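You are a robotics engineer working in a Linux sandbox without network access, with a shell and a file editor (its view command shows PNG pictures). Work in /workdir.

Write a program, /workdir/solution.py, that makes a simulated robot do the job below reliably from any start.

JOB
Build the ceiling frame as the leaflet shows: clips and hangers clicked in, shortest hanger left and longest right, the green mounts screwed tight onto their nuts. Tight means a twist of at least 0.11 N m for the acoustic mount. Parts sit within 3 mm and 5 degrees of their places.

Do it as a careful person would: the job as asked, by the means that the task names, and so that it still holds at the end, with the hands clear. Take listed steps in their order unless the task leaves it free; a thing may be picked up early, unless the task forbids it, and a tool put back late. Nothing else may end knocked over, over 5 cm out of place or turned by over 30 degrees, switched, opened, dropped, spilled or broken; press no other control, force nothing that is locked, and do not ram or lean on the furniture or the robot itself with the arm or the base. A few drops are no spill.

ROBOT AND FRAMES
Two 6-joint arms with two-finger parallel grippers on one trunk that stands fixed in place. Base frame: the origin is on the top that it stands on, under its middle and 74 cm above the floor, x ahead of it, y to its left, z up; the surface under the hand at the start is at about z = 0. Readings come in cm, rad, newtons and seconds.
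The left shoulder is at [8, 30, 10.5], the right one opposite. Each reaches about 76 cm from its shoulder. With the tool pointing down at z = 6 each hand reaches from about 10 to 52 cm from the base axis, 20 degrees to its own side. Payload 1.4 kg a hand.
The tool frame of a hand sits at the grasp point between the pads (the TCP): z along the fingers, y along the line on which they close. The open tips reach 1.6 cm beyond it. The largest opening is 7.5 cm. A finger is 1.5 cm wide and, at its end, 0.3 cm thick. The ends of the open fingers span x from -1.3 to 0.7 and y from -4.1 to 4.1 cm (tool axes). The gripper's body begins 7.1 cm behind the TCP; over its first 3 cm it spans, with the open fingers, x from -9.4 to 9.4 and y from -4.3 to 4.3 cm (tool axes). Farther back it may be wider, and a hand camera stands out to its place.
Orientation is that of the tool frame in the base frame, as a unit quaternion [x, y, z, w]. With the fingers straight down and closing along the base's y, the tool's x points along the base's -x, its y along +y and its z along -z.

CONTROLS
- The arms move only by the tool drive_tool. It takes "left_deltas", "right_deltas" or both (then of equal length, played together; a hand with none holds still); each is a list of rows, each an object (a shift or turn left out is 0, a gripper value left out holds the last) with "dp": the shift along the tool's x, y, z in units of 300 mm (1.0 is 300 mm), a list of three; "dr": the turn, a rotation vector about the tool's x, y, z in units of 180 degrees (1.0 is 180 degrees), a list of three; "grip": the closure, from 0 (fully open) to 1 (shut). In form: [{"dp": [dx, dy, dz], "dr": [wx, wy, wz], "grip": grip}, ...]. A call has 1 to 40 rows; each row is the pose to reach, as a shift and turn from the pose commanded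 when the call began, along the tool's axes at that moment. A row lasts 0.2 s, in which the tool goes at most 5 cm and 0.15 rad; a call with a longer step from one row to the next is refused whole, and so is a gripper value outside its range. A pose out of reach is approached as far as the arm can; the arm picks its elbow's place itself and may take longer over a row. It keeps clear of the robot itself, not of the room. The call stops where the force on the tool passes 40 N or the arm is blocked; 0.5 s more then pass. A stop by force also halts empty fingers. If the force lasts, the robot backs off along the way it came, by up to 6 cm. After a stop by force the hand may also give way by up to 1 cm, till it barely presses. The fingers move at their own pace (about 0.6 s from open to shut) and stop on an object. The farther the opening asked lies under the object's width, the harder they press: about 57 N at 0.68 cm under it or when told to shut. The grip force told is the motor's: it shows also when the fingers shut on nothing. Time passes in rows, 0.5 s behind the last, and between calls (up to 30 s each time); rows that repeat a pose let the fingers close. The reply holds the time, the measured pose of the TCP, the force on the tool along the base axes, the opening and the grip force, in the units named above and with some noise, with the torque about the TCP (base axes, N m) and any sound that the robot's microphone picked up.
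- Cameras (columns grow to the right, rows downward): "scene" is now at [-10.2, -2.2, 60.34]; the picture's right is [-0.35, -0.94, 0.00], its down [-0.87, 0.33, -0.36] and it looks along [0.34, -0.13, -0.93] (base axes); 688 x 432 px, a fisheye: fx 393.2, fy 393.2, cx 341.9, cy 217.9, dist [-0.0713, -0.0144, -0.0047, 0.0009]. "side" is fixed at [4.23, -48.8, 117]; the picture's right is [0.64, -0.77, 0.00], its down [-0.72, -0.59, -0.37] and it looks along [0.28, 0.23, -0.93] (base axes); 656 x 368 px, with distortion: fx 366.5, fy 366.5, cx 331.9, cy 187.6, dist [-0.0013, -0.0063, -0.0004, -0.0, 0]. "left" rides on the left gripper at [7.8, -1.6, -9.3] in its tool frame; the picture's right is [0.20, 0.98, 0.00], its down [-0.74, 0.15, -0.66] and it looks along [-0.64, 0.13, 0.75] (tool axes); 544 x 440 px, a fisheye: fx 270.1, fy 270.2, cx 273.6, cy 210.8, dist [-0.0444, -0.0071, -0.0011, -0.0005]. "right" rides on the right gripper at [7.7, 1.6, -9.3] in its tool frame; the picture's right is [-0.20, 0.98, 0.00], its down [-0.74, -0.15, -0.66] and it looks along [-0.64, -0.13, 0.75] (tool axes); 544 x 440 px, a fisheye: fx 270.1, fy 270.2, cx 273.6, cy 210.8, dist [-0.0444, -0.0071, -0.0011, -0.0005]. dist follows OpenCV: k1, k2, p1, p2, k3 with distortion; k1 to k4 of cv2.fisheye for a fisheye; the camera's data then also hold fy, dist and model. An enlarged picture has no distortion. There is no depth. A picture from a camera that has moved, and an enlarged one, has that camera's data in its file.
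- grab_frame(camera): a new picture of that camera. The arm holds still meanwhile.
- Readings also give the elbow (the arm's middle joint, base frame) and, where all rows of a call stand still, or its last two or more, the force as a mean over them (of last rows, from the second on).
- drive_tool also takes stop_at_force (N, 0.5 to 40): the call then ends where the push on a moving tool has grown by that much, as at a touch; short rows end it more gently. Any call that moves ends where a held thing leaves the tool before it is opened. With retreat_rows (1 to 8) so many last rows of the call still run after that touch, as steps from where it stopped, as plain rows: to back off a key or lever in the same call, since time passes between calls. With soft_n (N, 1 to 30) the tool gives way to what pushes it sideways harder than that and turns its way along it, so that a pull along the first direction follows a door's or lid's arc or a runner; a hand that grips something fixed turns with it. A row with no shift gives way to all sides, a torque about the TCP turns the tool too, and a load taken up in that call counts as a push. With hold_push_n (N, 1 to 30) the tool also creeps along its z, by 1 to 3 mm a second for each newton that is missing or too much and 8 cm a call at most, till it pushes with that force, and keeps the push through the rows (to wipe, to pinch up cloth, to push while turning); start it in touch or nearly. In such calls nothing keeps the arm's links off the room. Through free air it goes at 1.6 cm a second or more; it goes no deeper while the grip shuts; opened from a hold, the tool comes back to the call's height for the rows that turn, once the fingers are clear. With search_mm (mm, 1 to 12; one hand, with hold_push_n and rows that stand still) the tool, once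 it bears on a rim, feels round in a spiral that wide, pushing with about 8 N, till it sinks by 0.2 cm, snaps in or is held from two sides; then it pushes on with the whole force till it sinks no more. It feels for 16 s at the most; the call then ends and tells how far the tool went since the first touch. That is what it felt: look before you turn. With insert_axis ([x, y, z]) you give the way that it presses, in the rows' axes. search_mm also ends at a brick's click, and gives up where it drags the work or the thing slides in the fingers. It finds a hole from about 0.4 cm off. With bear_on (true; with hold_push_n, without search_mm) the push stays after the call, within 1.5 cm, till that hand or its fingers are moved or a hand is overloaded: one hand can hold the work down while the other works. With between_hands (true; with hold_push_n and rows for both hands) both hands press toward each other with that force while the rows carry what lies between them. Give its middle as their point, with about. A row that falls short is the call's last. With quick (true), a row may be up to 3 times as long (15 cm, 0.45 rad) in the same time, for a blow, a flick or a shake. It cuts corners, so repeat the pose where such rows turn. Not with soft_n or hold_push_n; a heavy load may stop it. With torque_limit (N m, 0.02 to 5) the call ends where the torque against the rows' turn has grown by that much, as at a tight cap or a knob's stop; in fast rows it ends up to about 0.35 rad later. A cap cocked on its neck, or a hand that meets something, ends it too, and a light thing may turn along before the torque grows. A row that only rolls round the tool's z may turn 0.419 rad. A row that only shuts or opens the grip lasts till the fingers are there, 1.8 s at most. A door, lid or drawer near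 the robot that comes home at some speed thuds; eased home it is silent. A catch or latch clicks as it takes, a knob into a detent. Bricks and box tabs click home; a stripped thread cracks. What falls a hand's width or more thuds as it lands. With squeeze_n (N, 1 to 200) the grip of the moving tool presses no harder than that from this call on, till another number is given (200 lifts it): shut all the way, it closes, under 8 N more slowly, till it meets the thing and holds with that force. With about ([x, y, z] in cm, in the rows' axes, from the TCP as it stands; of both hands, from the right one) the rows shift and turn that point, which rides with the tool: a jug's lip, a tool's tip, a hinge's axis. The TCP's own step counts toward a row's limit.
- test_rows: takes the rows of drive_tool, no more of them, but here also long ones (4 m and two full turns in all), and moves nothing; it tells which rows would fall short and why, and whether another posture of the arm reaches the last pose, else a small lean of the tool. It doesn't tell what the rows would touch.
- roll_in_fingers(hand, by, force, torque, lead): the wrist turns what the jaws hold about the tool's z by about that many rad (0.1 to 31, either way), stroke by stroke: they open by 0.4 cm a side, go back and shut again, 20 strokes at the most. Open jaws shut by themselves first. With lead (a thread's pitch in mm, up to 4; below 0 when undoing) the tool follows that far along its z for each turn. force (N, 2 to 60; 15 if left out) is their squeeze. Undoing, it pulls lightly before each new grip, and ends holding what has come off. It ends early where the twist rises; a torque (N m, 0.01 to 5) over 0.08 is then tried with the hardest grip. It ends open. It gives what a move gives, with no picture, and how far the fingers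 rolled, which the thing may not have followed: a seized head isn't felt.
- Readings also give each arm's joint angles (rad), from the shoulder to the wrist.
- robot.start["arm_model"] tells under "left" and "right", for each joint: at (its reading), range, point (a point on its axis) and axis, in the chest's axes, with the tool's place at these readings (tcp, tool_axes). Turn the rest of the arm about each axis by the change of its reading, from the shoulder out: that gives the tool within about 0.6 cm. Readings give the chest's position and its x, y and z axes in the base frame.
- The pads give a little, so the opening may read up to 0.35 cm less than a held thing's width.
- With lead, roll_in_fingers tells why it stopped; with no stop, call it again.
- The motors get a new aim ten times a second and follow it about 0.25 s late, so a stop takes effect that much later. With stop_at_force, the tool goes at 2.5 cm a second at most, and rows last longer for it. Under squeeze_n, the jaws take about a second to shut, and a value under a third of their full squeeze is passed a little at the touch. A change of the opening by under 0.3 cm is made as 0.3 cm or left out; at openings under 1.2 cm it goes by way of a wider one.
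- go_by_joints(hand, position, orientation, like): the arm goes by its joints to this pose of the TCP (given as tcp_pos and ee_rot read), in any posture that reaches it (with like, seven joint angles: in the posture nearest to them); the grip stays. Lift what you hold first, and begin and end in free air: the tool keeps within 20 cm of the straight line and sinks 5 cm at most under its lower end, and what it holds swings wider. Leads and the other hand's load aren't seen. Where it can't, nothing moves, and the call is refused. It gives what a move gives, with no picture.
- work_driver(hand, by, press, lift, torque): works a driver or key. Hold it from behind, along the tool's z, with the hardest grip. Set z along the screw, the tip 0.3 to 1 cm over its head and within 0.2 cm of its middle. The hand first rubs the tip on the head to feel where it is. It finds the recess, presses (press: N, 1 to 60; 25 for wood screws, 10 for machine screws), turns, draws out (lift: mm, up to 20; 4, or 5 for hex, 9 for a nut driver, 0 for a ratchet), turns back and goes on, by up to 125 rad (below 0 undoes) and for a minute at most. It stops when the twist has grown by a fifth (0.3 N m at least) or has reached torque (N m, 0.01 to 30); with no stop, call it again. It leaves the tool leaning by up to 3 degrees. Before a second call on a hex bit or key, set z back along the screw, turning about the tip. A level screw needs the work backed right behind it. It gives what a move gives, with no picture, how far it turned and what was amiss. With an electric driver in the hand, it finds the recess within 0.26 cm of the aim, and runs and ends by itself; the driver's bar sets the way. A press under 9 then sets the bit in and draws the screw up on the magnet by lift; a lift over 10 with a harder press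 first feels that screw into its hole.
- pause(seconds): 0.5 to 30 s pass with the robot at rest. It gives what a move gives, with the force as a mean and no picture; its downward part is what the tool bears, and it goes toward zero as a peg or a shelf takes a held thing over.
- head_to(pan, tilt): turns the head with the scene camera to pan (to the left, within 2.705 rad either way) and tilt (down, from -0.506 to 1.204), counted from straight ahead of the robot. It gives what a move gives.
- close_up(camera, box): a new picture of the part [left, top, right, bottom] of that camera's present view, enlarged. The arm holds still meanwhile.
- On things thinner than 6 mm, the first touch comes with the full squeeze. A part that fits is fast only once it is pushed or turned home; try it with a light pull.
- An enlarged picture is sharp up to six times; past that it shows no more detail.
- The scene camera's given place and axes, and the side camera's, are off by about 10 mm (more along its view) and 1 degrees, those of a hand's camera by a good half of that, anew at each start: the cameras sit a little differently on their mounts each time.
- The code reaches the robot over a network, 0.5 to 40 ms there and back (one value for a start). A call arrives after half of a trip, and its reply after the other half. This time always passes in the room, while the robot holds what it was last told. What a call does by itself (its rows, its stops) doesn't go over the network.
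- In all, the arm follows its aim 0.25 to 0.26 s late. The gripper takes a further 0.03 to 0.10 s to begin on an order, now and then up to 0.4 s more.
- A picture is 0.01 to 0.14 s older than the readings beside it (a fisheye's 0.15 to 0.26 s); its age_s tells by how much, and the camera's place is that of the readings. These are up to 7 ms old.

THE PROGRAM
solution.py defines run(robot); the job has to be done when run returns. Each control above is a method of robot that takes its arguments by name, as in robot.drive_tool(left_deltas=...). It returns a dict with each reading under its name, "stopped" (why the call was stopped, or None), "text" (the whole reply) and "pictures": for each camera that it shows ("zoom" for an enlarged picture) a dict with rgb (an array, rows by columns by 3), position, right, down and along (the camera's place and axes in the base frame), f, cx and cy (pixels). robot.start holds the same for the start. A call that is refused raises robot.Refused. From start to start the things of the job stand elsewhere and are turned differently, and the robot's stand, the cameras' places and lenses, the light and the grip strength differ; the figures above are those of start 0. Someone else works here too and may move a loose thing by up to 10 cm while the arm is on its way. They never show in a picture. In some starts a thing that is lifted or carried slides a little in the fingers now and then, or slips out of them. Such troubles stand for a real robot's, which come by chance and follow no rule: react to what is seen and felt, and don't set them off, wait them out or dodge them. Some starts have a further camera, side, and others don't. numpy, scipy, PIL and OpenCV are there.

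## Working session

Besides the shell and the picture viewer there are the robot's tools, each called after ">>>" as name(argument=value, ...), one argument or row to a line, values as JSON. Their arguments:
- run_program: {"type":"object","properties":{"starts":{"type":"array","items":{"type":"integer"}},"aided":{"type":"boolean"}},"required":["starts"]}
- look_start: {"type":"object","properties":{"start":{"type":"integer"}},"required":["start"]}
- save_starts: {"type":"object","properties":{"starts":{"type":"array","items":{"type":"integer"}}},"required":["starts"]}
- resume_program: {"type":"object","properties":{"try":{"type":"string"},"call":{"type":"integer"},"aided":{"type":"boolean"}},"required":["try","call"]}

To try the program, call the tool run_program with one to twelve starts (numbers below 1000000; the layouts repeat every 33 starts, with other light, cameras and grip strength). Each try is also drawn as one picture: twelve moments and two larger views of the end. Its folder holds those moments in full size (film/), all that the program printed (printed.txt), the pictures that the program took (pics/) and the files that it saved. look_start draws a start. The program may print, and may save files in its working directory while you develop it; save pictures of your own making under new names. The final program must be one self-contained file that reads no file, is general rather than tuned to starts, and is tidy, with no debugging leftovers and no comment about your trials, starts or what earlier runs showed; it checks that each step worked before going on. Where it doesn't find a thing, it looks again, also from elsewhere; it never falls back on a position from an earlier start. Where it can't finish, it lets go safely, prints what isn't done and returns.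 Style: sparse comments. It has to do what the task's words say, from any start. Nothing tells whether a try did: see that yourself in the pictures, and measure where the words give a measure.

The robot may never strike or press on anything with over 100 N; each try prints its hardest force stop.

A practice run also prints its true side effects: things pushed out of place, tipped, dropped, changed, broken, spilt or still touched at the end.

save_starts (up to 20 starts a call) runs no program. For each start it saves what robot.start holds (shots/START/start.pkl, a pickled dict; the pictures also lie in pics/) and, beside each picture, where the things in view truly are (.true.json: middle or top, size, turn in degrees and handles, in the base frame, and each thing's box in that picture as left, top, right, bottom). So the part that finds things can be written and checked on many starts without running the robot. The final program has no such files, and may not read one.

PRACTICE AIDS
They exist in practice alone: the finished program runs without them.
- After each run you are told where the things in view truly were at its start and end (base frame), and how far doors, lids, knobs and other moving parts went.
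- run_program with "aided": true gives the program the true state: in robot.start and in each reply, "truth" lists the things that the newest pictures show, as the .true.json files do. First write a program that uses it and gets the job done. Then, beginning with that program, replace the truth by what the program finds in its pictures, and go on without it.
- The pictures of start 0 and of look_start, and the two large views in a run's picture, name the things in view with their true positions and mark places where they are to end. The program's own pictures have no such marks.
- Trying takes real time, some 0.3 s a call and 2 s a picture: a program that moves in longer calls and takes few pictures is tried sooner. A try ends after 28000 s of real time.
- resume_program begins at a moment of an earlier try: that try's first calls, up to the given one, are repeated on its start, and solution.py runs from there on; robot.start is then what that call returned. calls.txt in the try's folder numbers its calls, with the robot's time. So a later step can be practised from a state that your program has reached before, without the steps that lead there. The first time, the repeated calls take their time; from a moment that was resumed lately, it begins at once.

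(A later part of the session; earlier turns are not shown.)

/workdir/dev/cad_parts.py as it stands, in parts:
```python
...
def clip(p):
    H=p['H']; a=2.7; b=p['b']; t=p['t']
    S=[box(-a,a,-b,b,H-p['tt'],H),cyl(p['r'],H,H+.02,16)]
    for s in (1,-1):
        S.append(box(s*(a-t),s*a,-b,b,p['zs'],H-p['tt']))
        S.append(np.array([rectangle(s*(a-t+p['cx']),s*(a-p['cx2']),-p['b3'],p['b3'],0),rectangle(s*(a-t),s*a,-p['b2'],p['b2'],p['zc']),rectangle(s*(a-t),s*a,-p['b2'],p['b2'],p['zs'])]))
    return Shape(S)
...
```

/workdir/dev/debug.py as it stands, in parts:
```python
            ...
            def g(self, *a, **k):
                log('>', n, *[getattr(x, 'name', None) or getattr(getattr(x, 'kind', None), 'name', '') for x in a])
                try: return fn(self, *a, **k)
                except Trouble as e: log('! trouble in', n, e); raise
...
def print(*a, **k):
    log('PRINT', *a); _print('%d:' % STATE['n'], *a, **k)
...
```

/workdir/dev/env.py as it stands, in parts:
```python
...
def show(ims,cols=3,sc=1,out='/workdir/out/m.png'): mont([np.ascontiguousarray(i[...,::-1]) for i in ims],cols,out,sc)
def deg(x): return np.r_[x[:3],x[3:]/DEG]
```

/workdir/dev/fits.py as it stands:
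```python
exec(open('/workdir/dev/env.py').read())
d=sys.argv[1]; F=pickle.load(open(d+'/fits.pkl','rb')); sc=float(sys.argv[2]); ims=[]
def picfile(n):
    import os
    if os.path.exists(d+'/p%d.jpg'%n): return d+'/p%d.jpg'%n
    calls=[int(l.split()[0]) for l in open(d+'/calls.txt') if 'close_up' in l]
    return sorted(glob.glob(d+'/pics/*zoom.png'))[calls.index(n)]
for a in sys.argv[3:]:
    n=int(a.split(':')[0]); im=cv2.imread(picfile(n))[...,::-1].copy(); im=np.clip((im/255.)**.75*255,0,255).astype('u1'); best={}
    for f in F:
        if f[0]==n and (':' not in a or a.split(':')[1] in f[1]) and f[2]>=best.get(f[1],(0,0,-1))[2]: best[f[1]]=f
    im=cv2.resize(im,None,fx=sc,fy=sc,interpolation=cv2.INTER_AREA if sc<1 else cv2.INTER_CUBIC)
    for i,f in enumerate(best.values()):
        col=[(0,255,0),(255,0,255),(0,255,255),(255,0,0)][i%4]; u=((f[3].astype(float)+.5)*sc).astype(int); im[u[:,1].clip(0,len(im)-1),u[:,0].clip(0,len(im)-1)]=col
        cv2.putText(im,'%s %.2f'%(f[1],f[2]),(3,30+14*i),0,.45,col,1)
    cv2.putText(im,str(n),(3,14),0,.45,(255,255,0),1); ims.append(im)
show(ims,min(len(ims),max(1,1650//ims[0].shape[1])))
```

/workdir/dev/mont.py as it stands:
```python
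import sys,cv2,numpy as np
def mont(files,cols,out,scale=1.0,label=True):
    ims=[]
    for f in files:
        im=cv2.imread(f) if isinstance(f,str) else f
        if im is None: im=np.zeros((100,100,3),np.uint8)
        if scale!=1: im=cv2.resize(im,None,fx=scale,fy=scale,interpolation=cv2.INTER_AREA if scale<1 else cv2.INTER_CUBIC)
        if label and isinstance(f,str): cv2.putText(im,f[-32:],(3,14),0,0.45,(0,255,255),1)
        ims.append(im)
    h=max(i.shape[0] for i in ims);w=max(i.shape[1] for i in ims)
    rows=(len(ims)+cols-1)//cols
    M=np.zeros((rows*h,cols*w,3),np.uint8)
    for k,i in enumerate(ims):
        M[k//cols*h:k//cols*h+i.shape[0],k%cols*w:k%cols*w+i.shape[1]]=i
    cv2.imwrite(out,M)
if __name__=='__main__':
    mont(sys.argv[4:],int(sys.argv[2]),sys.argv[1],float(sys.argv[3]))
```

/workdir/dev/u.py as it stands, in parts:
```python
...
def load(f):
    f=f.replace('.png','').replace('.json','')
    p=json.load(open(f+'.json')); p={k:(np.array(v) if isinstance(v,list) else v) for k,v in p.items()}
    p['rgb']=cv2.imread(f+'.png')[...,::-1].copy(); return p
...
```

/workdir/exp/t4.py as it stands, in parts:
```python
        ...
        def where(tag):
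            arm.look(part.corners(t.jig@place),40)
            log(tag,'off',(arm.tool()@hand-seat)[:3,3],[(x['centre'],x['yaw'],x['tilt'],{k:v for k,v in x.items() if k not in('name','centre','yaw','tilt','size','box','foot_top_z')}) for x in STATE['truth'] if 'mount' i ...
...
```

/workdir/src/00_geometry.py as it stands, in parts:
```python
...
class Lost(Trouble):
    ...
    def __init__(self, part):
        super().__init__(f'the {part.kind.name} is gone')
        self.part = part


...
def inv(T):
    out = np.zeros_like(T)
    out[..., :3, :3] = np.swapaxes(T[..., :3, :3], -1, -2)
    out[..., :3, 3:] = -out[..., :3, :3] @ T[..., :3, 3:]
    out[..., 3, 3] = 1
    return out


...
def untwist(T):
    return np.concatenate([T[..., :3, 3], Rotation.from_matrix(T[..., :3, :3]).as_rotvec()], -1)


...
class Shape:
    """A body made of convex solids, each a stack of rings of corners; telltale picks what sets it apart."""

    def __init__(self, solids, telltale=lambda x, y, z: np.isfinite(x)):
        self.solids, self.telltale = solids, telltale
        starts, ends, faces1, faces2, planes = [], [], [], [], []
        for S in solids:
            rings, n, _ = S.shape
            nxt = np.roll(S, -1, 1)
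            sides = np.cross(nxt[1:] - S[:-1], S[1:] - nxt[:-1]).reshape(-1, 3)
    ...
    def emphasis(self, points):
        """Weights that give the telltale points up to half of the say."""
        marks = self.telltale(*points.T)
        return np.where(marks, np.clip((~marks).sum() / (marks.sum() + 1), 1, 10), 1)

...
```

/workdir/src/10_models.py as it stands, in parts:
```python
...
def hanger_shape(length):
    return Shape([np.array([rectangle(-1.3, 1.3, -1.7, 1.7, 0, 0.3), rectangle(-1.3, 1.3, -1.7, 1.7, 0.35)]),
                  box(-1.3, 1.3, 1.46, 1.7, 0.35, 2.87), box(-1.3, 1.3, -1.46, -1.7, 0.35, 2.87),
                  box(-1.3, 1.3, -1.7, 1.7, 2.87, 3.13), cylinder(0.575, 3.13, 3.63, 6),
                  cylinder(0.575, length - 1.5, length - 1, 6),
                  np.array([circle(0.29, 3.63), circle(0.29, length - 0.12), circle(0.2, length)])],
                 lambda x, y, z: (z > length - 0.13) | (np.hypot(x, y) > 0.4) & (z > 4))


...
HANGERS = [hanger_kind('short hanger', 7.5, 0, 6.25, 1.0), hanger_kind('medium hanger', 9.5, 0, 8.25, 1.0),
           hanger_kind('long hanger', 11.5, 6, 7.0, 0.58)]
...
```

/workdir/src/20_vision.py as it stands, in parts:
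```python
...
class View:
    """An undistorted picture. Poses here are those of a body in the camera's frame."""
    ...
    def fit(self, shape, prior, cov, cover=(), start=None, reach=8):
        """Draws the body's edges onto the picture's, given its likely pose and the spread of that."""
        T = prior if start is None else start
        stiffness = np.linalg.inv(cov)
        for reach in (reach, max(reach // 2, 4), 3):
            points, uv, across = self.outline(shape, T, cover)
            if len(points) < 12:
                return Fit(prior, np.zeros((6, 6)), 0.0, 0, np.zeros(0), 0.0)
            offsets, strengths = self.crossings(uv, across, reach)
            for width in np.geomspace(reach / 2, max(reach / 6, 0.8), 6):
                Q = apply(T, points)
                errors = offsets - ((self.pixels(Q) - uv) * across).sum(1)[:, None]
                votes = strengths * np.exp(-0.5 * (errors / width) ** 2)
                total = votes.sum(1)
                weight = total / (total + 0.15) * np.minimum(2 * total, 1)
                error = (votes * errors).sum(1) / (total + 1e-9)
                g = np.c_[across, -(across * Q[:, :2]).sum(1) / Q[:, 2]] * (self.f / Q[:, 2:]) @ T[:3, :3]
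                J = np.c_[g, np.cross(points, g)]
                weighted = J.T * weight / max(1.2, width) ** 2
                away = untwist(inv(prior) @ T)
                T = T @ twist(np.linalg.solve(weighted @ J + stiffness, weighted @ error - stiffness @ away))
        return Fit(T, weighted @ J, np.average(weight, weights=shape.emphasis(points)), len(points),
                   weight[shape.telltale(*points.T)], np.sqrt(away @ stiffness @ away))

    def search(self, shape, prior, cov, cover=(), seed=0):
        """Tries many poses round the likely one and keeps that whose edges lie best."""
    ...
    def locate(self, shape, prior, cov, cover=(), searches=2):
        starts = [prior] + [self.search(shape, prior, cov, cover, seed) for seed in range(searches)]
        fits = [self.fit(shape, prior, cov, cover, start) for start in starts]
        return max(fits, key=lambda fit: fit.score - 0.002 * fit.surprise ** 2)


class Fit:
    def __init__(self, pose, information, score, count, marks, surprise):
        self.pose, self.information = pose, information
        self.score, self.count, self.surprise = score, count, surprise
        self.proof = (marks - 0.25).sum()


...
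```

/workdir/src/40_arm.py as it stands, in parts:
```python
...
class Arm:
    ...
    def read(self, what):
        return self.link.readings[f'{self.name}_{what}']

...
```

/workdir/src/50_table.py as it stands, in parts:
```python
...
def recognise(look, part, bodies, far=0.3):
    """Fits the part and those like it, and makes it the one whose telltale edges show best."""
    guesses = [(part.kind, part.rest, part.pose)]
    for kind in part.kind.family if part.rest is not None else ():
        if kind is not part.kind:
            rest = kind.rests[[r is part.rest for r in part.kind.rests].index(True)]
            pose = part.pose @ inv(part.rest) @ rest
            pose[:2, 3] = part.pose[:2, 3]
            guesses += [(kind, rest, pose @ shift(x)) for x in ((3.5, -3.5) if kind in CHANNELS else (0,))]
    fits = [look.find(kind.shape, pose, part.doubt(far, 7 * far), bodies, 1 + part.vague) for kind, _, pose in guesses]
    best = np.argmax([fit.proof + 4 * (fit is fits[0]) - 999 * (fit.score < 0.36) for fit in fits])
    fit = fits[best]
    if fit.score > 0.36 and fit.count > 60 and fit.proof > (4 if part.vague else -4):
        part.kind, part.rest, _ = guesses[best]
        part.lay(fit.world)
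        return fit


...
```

```bash
cd /workdir; cat exp/t6.py; cat dev/build.py dev/env.py; python3 - <<'E'
import json
for s in (0,21):
    print(s,[(t['name'][:9],[round(x) for x in t['centre'][:2]],round(t['yaw'])) for t in json.load(open(f'shots/{s}/pics/000_scene.true.json'))['things']])
E
```

```text
def _run(robot):
    w=Builder(robot); w.find_jig(); w.persist(w.survey); w.link('pause',seconds=0.5); checkpoint(w)
import glob,sys
def source(): return '\n\n'.join(open(f).read() for f in sorted(glob.glob('/workdir/src/*.py')))
if __name__=='__main__':
    s=source()
    for f in sys.argv[1:]: s+='\n\n'+open(f).read()
    open('/workdir/solution.py','w').write(s); print(len(s.splitlines()),'lines')
import sys,json,glob,pickle,time; sys.path.insert(0,'/workdir/dev')
for _f in sorted(glob.glob('/workdir/src/*.py')): exec(compile(open(_f).read(),_f,'exec'))
from u import load,pin,save
from mont import mont
np.set_printoptions(precision=2,suppress=True,linewidth=170)
def draw(view,shape,T,cover=(),im=None,sc=1,col=(0,255,0),step=3):
    if im is None: im=cv2.resize(view.rgb,None,fx=sc,fy=sc,interpolation=cv2.INTER_CUBIC)
    _,uv,_=view.outline(shape,T,cover,step)
    for u in (uv+.5)*sc-.5: im[int(round(u[1])),int(round(u[0]))]=col
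    return im
def show(ims,cols=3,sc=1,out='/workdir/out/m.png'): mont([np.ascontiguousarray(i[...,::-1]) for i in ims],cols,out,sc)
def deg(x): return np.r_[x[:3],x[3:]/DEG]
0 [('long chan', [33, -38], 177), ('long chan', [25, -46], -3), ('short cha', [30, 6], -5), ('short cha', [33, 15], -3), ('short cha', [26, 25], -2), ('saddle cl', [16, -60], -174), ('saddle cl', [25, -72], -103), ('saddle cl', [30, -56], -113), ('saddle cl', [33, -70], 54), ('saddle cl', [51, -61], 5), ('saddle cl', [56, -70], -142), ('short han', [33, 35], 150), ('medium ha', [51, 27], 9), ('long hang', [20, 36], 151), ('acoustic ', [56, 9], -62), ('acoustic ', [49, 10], -17)]
21 [('long chan', [35, -51], 1), ('long chan', [41, -58], 0), ('short cha', [34, 2], -178), ('short cha', [10, 7], 99), ('short cha', [28, 9], -4), ('saddle cl', [24, -70], -92), ('saddle cl', [11, -80], 46), ('saddle cl', [21, -61], -123), ('saddle cl', [30, -83], 63), ('saddle cl', [54, -73], -82), ('saddle cl', [46, -73], 174), ('short han', [37, 27], 129), ('medium ha', [50, 21], 31), ('long hang', [18, 29], 115), ('acoustic ', [53, -1], -29), ('acoustic ', [52, 10], -176)]
```

```bash
cd /workdir; python3 dev/fits.py runs/027_start0 0.55 20:long 29:long 33:long 94:long 95:long 96:long
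```

```text
(no output)
```

View /workdir/out/m.png

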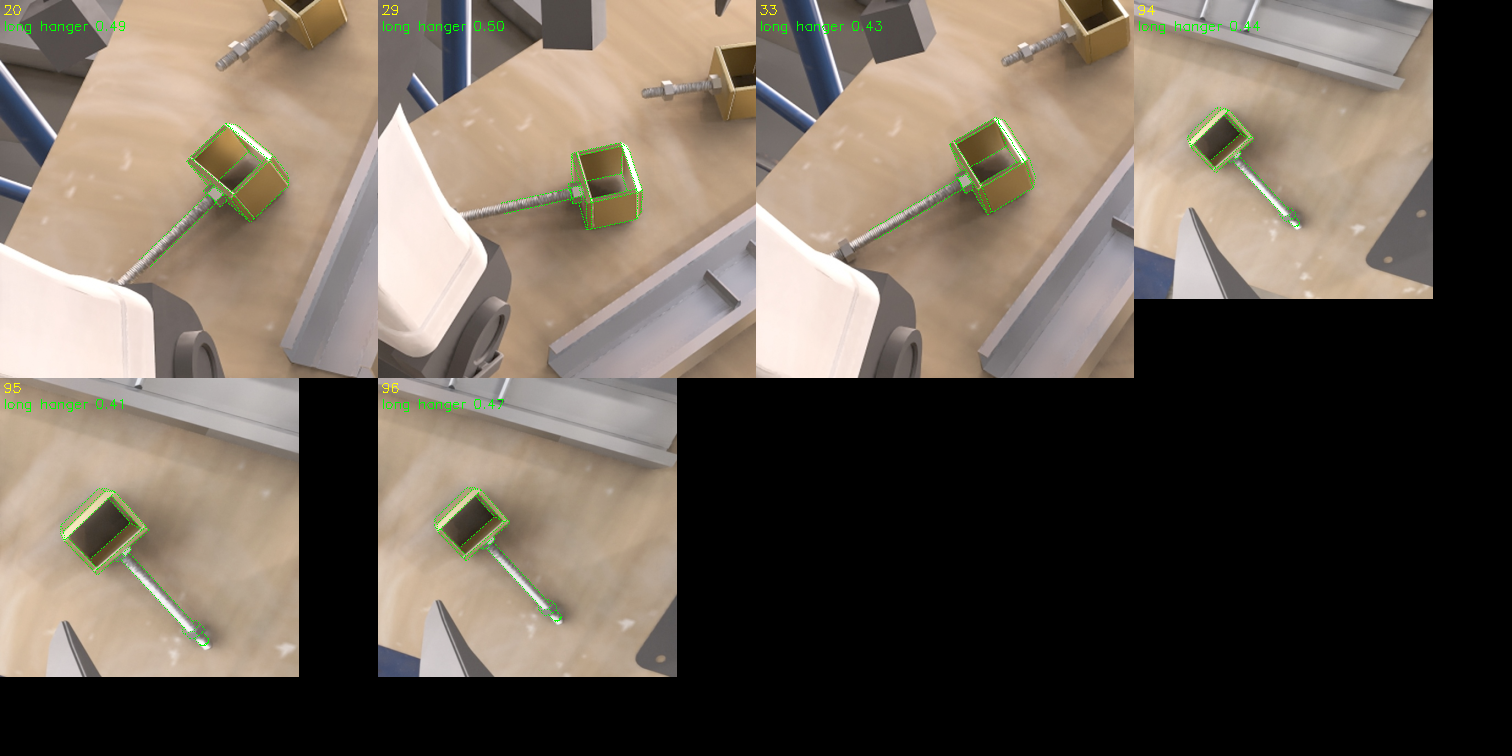

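```bash
cd /workdir; python3 - <<'E'
exec(open('/workdir/dev/env.py').read())
d='runs/027_start0'; F=pickle.load(open(d+'/fits.pkl','rb')); ims=[]
for n in (95,96):
    im=cv2.imread(d+'/p%d.jpg'%n)[...,::-1].copy(); sc=2.2
    im=cv2.resize(im,None,fx=sc,fy=sc,interpolation=cv2.INTER_CUBIC)
    for f in F:
        if f[0]==n and f[1]=='long hanger':
            u=((f[3].astype(float)+.5)*sc).astype(int); im[u[:,1],u[:,0]]=(0,255,0); print(deg(untwist(inv(f[4])@f[6])), np.sqrt(np.diag(f[5])))
    ims.append(im[350:1130,180:960])
show(ims,2)
E
grep -n "hanger\|KNOWN" runs/027_start21/log.txt | awk '{$1=$1};1' | cut -d' ' -f2-16 | awk '$10>0.36 || /KNOWN/'
```

```text
[ 0.23 -0.16  0.3  -4.98  2.21 -1.36] [0.22 0.51 0.4  0.04 0.02 0.02]
[ 0.19  0.04  0.34 -1.9   2.19 -1.08] [0.23 0.52 0.41 0.04 0.02 0.02]
18 15.5 fit scene pic 18 short hanger s 0.38 n 226 p -1 sur
18 15.5 fit scene pic 18 medium hanger s 0.49 n 243 p 5 sur
25 26.6 fit scene pic 25 short hanger s 0.50 n 306 p 8 sur
26 26.6 fit scene pic 26 medium hanger s 0.43 n 290 p 0 sur
26 26.6 fit scene pic 26 long hanger s 0.46 n 298 p 0 sur
29 31.1 fit scene pic 29 long hanger s 0.46 n 309 p 0 sur
31 31.1 fit scene pic 31 long hanger s 0.47 n 284 p 0 sur
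65 89.8 fit left pic 65 short hanger s 0.48 n 357 p 7 sur
65 89.8 fit left pic 65 long hanger s 0.46 n 358 p -1 sur
70 94.0 fit left pic 70 medium hanger s 0.51 n 348 p 12 sur
107 168.6 fit left pic 107 long hanger s 0.44 n 241 p 3 sur
108 168.6 fit left pic 108 long hanger s 0.42 n 169 p 1 sur
123 195.8 fit left pic 123 long hanger s 0.60 n 117 p 4 sur
123 195.8 fit left pic 123 medium hanger s 0.46 n 111 p 4 sur
223 309.3 KNOWN ccl(55,-72) sch(35,3) sch(29,10) sch(11,8) mmo(53,11) mha(50,22) mmo(54,0) mmo(61,10) sha(38,28) ccl(12,-79) ccl(47,-72) ccl(46,37)
```

View /workdir/out/m.png

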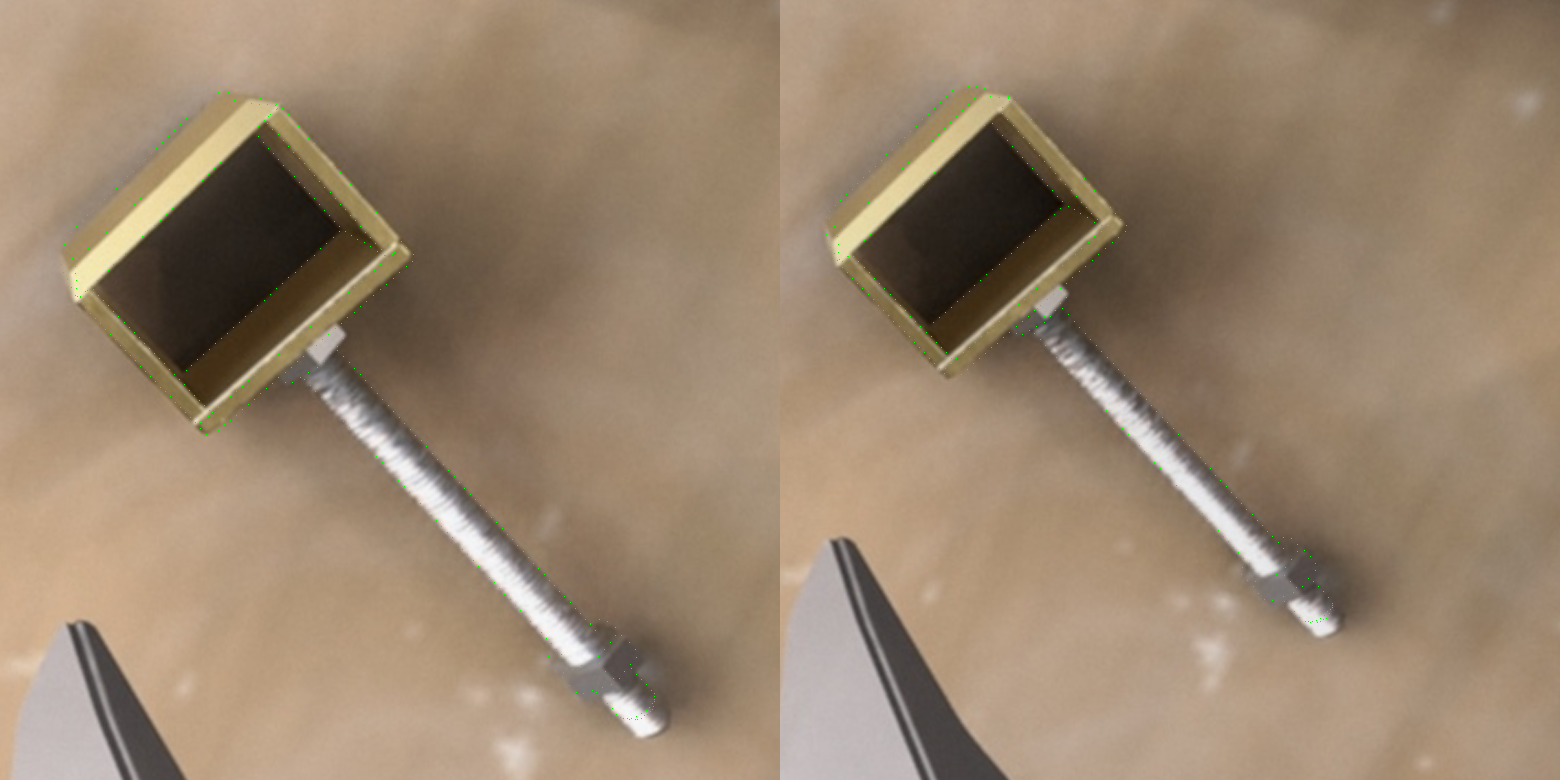

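```bash
cd /workdir; python3 - <<'E'
import json,collections
c=collections.defaultdict(list)
for s in range(33):
    for t in json.load(open(f'shots/{s}/pics/000_scene.true.json'))['things']:
        if 'hanger' in t['name']: c[t['name']].append((t.get('tilt'),t['centre'][2],tuple(t['size'])))
        if s==0 and 'long hanger' in t['name']: print(t)
for k,v in c.items(): print(k,collections.Counter(v))
E
grep -i "long hanger" runs/027_start0/*.txt | grep -v "log.txt" | cut -c1-300 | head; ls runs/027_start0 | grep -v "^p[0-9]"
```

```text
{'name': 'long hanger', 'centre': [20.1, 35.8, 1.0], 'size': [2.6, 3.4, 11.5], 'yaw': 151.0, 'tilt': 96, 'foot_top_z': [-0.9, 2.9], 'box': [94, 227, 116, 261]}
short hanger Counter({(90, 1.3, (2.6, 3.4, 7.5)): 31, (0, 3.8, (2.6, 3.4, 7.5)): 2})
medium hanger Counter({(90, 1.3, (2.6, 3.4, 9.5)): 33})
long hanger Counter({(96, 1.0, (2.6, 3.4, 11.5)): 32, (99, 0.8, (2.6, 3.4, 11.5)): 1})
calls.txt
cp_202.pkl
film
film.png
fits.pkl
log.txt
meta.pkl
pics
printed.txt
solution.py
```

```bash
cd /workdir; cat > dev/refit.py <<'E'
exec(open('/workdir/dev/env.py').read())
def view_of(d,n):
    M=pickle.load(open(d+'/meta.pkl','rb'))[n]; G=M[2]
    return View(dict(rgb=cv2.imread(d+'/p%d.jpg'%n)[...,::-1].copy(),f=M[0],cx=M[1][0],cy=M[1][1],position=G[:3,3],right=G[:3,0],down=G[:3,1],along=G[:3,2]))
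def fits_of(d,n,name=''):
    return [f for f in pickle.load(open(d+'/fits.pkl','rb')) if f[0]==n and name in f[1]]
def cover_of(f): return [(Shape(c[0]),c[1],c[2]) for c in f[8] or [] if not isinstance(c[0],int)]
E
python3 - <<'E'
exec(open('/workdir/dev/refit.py').read())
for d,n in (('runs/027_start0',94),('runs/027_start0',95),('runs/027_start0',96),('runs/027_start21',107),('runs/027_start21',108)):
    v=view_of(d,n); f=fits_of(d,n,'long h')[0]; S=HANGERS[2].shape
    print(n,'logged',round(f[2],2),deg(untwist(inv(f[4])@f[6])),'dist',np.linalg.norm(f[4][:3,3]).round(1))
    for k in (1,4):
      for seed in range(3):
        st=v.search(S,f[6],f[5]*k,cover_of(f),seed); g=v.fit(S,f[6],f[5]*k,cover_of(f),st)
        print('  ',k,'%.2f p %.1f sur %.1f'%(g.score,g.proof,g.surprise),deg(untwist(inv(f[4])@g.pose)))
E
```

```text
94 logged 0.44 [ 0.25  0.1   0.07 -1.56  2.11 -1.03] dist 24.9
   1 0.45 p 0.2 sur 0.8 [ 0.3   0.09  0.09 -1.59  2.44 -1.39]
   1 0.45 p 0.0 sur 0.8 [ 0.3   0.09  0.09 -1.59  2.44 -1.39]
   1 0.45 p 0.2 sur 0.8 [ 0.3   0.09  0.08 -1.59  2.43 -1.39]
   4 0.45 p 0.1 sur 0.5 [ 0.32  0.09  0.09 -1.6   2.47 -1.49]
   4 0.45 p 0.1 sur 0.5 [ 0.31  0.09  0.09 -1.6   2.46 -1.49]
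   4 0.45 p 0.2 sur 0.5 [ 0.32  0.09  0.09 -1.59  2.46 -1.49]
95 logged 0.41 [ 0.23 -0.16  0.3  -4.98  2.21 -1.36] dist 24.9
   1 0.40 p -0.8 sur 0.5 [ 0.26 -0.16  0.3  -5.    2.34 -1.6 ]
   1 0.40 p -0.8 sur 0.5 [ 0.26 -0.16  0.3  -4.99  2.33 -1.61]
   1 0.41 p -0.4 sur 0.4 [ 0.26 -0.16  0.3  -5.    2.33 -1.61]
   4 0.41 p -0.6 sur 0.3 [ 0.27 -0.16  0.3  -4.99  2.34 -1.63]
   4 0.40 p -0.8 sur 0.3 [ 0.27 -0.16  0.31 -4.99  2.33 -1.62]
   4 0.40 p -0.8 sur 0.3 [ 0.27 -0.16  0.31 -4.99  2.32 -1.62]
96 logged 0.47 [ 0.19  0.04  0.34 -1.9   2.19 -1.08] dist 24.9
   1 0.45 p -0.1 sur 0.6 [ 0.23  0.04  0.35 -1.91  2.46 -1.35]
   1 0.45 p -0.1 sur 0.6 [ 0.24  0.04  0.35 -1.91  2.46 -1.35]
   1 0.46 p -0.1 sur 0.6 [ 0.24  0.04  0.35 -1.91  2.46 -1.35]
   4 0.46 p -0.1 sur 0.4 [ 0.25  0.04  0.35 -1.91  2.49 -1.4 ]
   4 0.46 p -0.1 sur 0.4 [ 0.25  0.04  0.35 -1.92  2.49 -1.4 ]
   4 0.45 p -0.1 sur 0.4 [ 0.25  0.04  0.35 -1.92  2.49 -1.4 ]
107 logged 0.44 [ 0.41  0.07 -0.21 -0.85  0.1  -0.48] dist 26.0
   1 0.36 p -0.1 sur 2.4 [ 0.83  0.14 -0.11 -0.96  1.13 -0.04]
   1 0.35 p -0.2 sur 2.4 [ 0.84  0.14 -0.1  -0.96  1.15 -0.03]
   1 0.36 p -0.0 sur 2.3 [ 0.82  0.13 -0.11 -0.96  1.11 -0.07]
   4 0.34 p -1.3 sur 1.8 [ 1.09  0.18 -0.07 -0.92  1.21  0.26]
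   4 0.34 p -1.2 sur 1.8 [ 1.11  0.19 -0.06 -0.91  1.2   0.28]
   4 0.34 p -1.2 sur 1.7 [ 1.08  0.18 -0.07 -0.92  1.2   0.25]
108 logged 0.42 [ 0.6  -0.25 -0.13 -4.99  0.89 -0.66] dist 26.1
   1 0.43 p 1.0 sur 1.4 [ 0.89 -0.21 -0.09 -5.02  0.95 -0.45]
   1 0.42 p 1.0 sur 1.4 [ 0.9  -0.21 -0.09 -5.02  0.96 -0.44]
   1 0.43 p 1.1 sur 1.4 [ 0.89 -0.21 -0.09 -5.01  0.95 -0.44]
   4 0.42 p 0.3 sur 1.4 [ 1.22 -0.15 -0.04 -4.92  0.98  0.26]
   4 0.42 p 0.3 sur 1.4 [ 1.21 -0.15 -0.04 -4.91  0.97  0.28]
   4 0.42 p 0.3 sur 1.4 [ 1.21 -0.15 -0.04 -4.91  0.98  0.29]
```

```bash
cd /workdir; grep -n "clip\| > " runs/027_start21/log.txt | awk '{$1=$1};1' | cut -d' ' -f2-14 | awk '$8>0.3 || $9>0.3|| />/' | head -70; grep KNOWN runs/027_start21/log.txt
```

```text
0 0.0 > find_jig
6 6.4 > survey
7 9.0 > search_by_head
10 10.2 fit scene pic 10 clip s 0.53 n 211 p 59
30 31.1 fit scene pic 30 clip s 0.25 n 282 p 0
32 31.1 fit scene pic 32 clip s 0.19 n 287 p -16
35 36.7 fit scene pic 35 clip s 0.52 n 234 p 62
41 42.9 fit scene pic 41 clip s 0.60 n 149 p 51
51 52.1 > confirm
94 143.5 fit right pic 94 clip s 0.57 n 294 p 94
95 143.5 fit right pic 95 clip s 0.54 n 344 p 99
97 146.7 fit right pic 97 clip s 0.58 n 466 p 153
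97 146.7 > search_by_hand
113 175.6 fit left pic 113 clip s 0.37 n 370 p 46
121 195.8 fit left pic 121 clip s 0.28 n 143 p 4
122 195.8 fit left pic 122 clip s 0.16 n 122 p -11
124 195.8 fit left pic 124 clip s 0.29 n 121 p 4
133 208.1 fit left pic 133 clip s 0.23 n 182 p -4
137 212.2 fit left pic 137 clip s 0.20 n 98 p -5
138 212.2 fit left pic 138 clip s 0.22 n 106 p -3
139 212.2 fit left pic 139 clip s 0.00 n 0 p 0
145 224.8 fit right pic 145 clip s 0.64 n 144 p 56
146 224.8 fit right pic 146 clip s 0.62 n 73 p 27
216 295.6 > confirm
 223  309.3 KNOWN ccl(55,-72) sch(35,3) sch(29,10) sch(11,8) mmo(53,11) mha(50,22) mmo(54,0) mmo(61,10) sha(38,28) ccl(12,-79) ccl(47,-72) ccl(46,37) ccl(32,-82) ccl(22,-60) lch(43,-57) lch(36,-49) missing ['short hanger', 'medium hanger', 'long hanger']
```

```bash
cd /workdir; python3 - <<'E'
exec(open('/workdir/dev/env.py').read())
d='runs/027_start21'
import os
ns=[n for n in (113,35,36,37,38,39,40,41,42,43,44,45,46,47,48,49,50) if os.path.exists(d+'/p%d.jpg'%n)]
print(ns)
E
sed -n '/^  34 /,/^  52 /p' runs/027_start21/log.txt | cut -c1-110; grep head_to runs/027_start21/calls.txt | cut -c1-120 | head -20;  python3 dev/fits.py runs/027_start21 0.5 113
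```

```text
[113, 35, 36, 37, 38, 40, 41, 42, 44, 45, 46, 48, 49, 50]
3 4.4 s head_to
5 6.4 s head_to
8 10.2 s head_to
12 15.5 s head_to
19 21.8 s head_to
23 26.6 s head_to
27 31.1 s head_to
33 36.7 s head_to
39 42.9 s head_to
43 47.2 s head_to
47 52.1 s head_to
```

View /workdir/out/m.png

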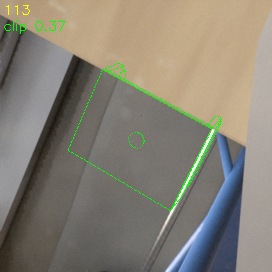

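```bash
cd /workdir; python3 - <<'E'
import re
p='src/10_models.py'; s=open(p).read()
s=s.replace("lambda x, y, z: (z > length - 0.13) | (np.hypot(x, y) > 0.4) & (z > 4))","lambda x, y, z: z > 4)")
open(p,'w').write(s)
E
cat > /tmp/t.py <<'E'
exec(open('/workdir/dev/refit.py').read())
for d,ns in (('runs/027_start0',(19,20,29,32,33,56,58,61,94,95,96,97,99)),('runs/027_start21',(18,25,26,29,31,65,70,107,108,123))):
  for n in ns:
    v=view_of(d,n); out=[]
    for f in fits_of(d,n,'hanger'):
        S=[k for k in HANGERS if k.name==f[1]][0].shape
        g=v.locate(S,f[4],f[5],cover_of(f),2); out.append('%s %.2f p %3.0f'%(f[1][0],g.score,g.proof))
    print(d[-7:],n,' | '.join(sorted(out)))
E
python3 /tmp/t.py
```

```text
_start0 19 l 0.29 p  -5 | m 0.38 p  -1 | s 0.52 p  14
_start0 20 l 0.40 p   7 | m 0.42 p  12 | s 0.39 p   6
_start0 29 l 0.41 p   5 | m 0.40 p   8 | s 0.37 p   3
_start0 32 l 0.32 p  -4 | m 0.44 p   7 | s 0.37 p  -0
_start0 33 l 0.41 p  14 | m 0.37 p   8 | s 0.36 p   4
_start0 56 l 0.44 p   4 | m 0.42 p  -1 | s 0.55 p  21
_start0 58 l 0.32 p  -5 | m 0.38 p  11 | s 0.35 p   3
_start0 61 l 0.31 p  -4 | m 0.47 p  21 | s 0.38 p   0
_start0 94 l 0.54 p  14 | m 0.52 p  11 | s 0.48 p   7
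_start0 95 l 0.56 p  26 | m 0.48 p  17 | s 0.47 p   7
_start0 96 l 0.58 p  21 | m 0.55 p  16 | s 0.49 p   8
_start0 97 l 0.33 p  -8 | m 0.32 p  -7 | s 0.32 p  -9
_start0 99 l 0.31 p  -6 | m 0.30 p -10 | s 0.32 p -15
start21 18 l 0.34 p  -5 | m 0.46 p   8 | s 0.40 p  -0
start21 25 l 0.30 p  -7 | m 0.35 p  -3 | s 0.51 p  16
start21 26 l 0.47 p  32 | m 0.48 p  30 | s 0.45 p  19
start21 29 l 0.51 p  40 | m 0.46 p  29 | s 0.41 p  16
start21 31 l 0.53 p  37 | m 0.48 p  29 | s 0.44 p  16
start21 65 l 0.40 p   1 | m 0.37 p  -8 | s 0.50 p  14
start21 70 l 0.36 p  -2 | m 0.44 p  10 | s 0.40 p   3
start21 107 l 0.47 p  21 | m 0.42 p  12 | s 0.35 p   3
start21 108 l 0.53 p  19 | m 0.50 p  13 | s 0.44 p   6
start21 123 l 0.60 p  20 | m 0.51 p  15 | s 0.46 p   8
```

```bash
cd /workdir; python3 - <<'E'
p='src/10_models.py'; s=open(p).read()
s=s.replace("lambda x, y, z: z > 4)","lambda x, y, z: (z > 4) * (1 + ((z > length - 0.13) | (np.hypot(x, y) > 0.4))))")
open(p,'w').write(s)
p='src/00_geometry.py'; s=open(p).read()
s=s.replace("telltale picks what sets it apart","telltale weighs what sets it apart")
s=s.replace("return np.where(marks, np.clip((~marks).sum() / (marks.sum() + 1), 1, 10), 1)","return np.where(marks, marks * np.clip((marks == 0).sum() / (marks.sum() + 1), 1, 10), 1)")
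open(p,'w').write(s)
p='src/20_vision.py'; s=open(p).read()
s=s.replace("return Fit(prior, np.zeros((6, 6)), 0.0, 0, np.zeros(0), 0.0)","return Fit(prior, np.zeros((6, 6)), 0.0, 0, 0.0, 0.0)")
s=s.replace("weight[shape.telltale(*points.T)], np.sqrt","shape.telltale(*points.T) @ (weight - 0.25), np.sqrt")
s=s.replace("""    def __init__(self, pose, information, score, count, marks, surprise):
        self.pose, self.information = pose, information
        self.score, self.count, self.surprise = score, count, surprise
        self.proof = (marks - 0.25).sum()
""","""    def __init__(self, pose, information, score, count, proof, surprise):
        self.pose, self.information = pose, information
        self.score, self.count, self.proof, self.surprise = score, count, proof, surprise
""")
open(p,'w').write(s)
p='src/50_table.py'; s=open(p).read()
s=s.replace("""    best = np.argmax([fit.proof + 4 * (fit is fits[0]) - 999 * (fit.score < 0.36) for fit in fits])
    fit = fits[best]
    if fit.score > 0.36 and fit.count > 60 and fit.proof > (4 if part.vague else -4):""","""    least = 0.42 if part.vague and len(fits) == 1 else 0.36
    best = np.argmax([fit.proof + 3 * (fit is fits[0]) - 999 * (fit.score < least) for fit in fits])
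    fit = fits[best]
    if fit.score > least and fit.count > 60 and fit.proof > (4 if part.vague else -4):""")
open(p,'w').write(s)
E
python3 /tmp/t.py; python3 dev/build.py dev/debug.py
```

```text
_start0 19 l 0.27 p -12 | m 0.35 p  -8 | s 0.51 p  19
_start0 20 l 0.37 p   2 | m 0.40 p  13 | s 0.37 p   5
_start0 29 l 0.38 p  -1 | m 0.38 p   7 | s 0.36 p   2
_start0 32 l 0.34 p   5 | m 0.44 p  11 | s 0.36 p  -2
_start0 33 l 0.40 p  17 | m 0.35 p   8 | s 0.34 p   2
_start0 56 l 0.36 p  -1 | m 0.39 p -11 | s 0.53 p  28
_start0 58 l 0.26 p -16 | m 0.46 p  29 | s 0.33 p  -2
_start0 61 l 0.34 p -13 | m 0.48 p  32 | s 0.36 p  -1
_start0 94 l 0.51 p  14 | m 0.48 p  12 | s 0.42 p   5
_start0 95 l 0.52 p  26 | m 0.43 p  14 | s 0.42 p   3
_start0 96 l 0.55 p  21 | m 0.50 p  14 | s 0.43 p   7
_start0 97 l 0.28 p -11 | m 0.31 p -12 | s 0.31 p -17
_start0 99 l 0.28 p  -9 | m 0.29 p -15 | s 0.27 p -29
start21 18 l 0.35 p   9 | m 0.47 p  12 | s 0.39 p  -2
start21 25 l 0.28 p -14 | m 0.32 p -11 | s 0.51 p  24
start21 26 l 0.44 p  31 | m 0.44 p  32 | s 0.41 p  20
start21 29 l 0.49 p  44 | m 0.42 p  31 | s 0.37 p  15
start21 31 l 0.50 p  41 | m 0.42 p  24 | s 0.41 p  21
start21 65 l 0.39 p  -2 | m 0.36 p -16 | s 0.49 p  20
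start21 70 l 0.34 p -10 | m 0.49 p  34 | s 0.38 p   0
start21 107 l 0.46 p  27 | m 0.38 p  11 | s 0.31 p  -2
start21 108 l 0.50 p  21 | m 0.44 p  12 | s 0.38 p   5
start21 123 l 0.59 p  24 | m 0.47 p  15 | s 0.41 p   7
1797 lines
```

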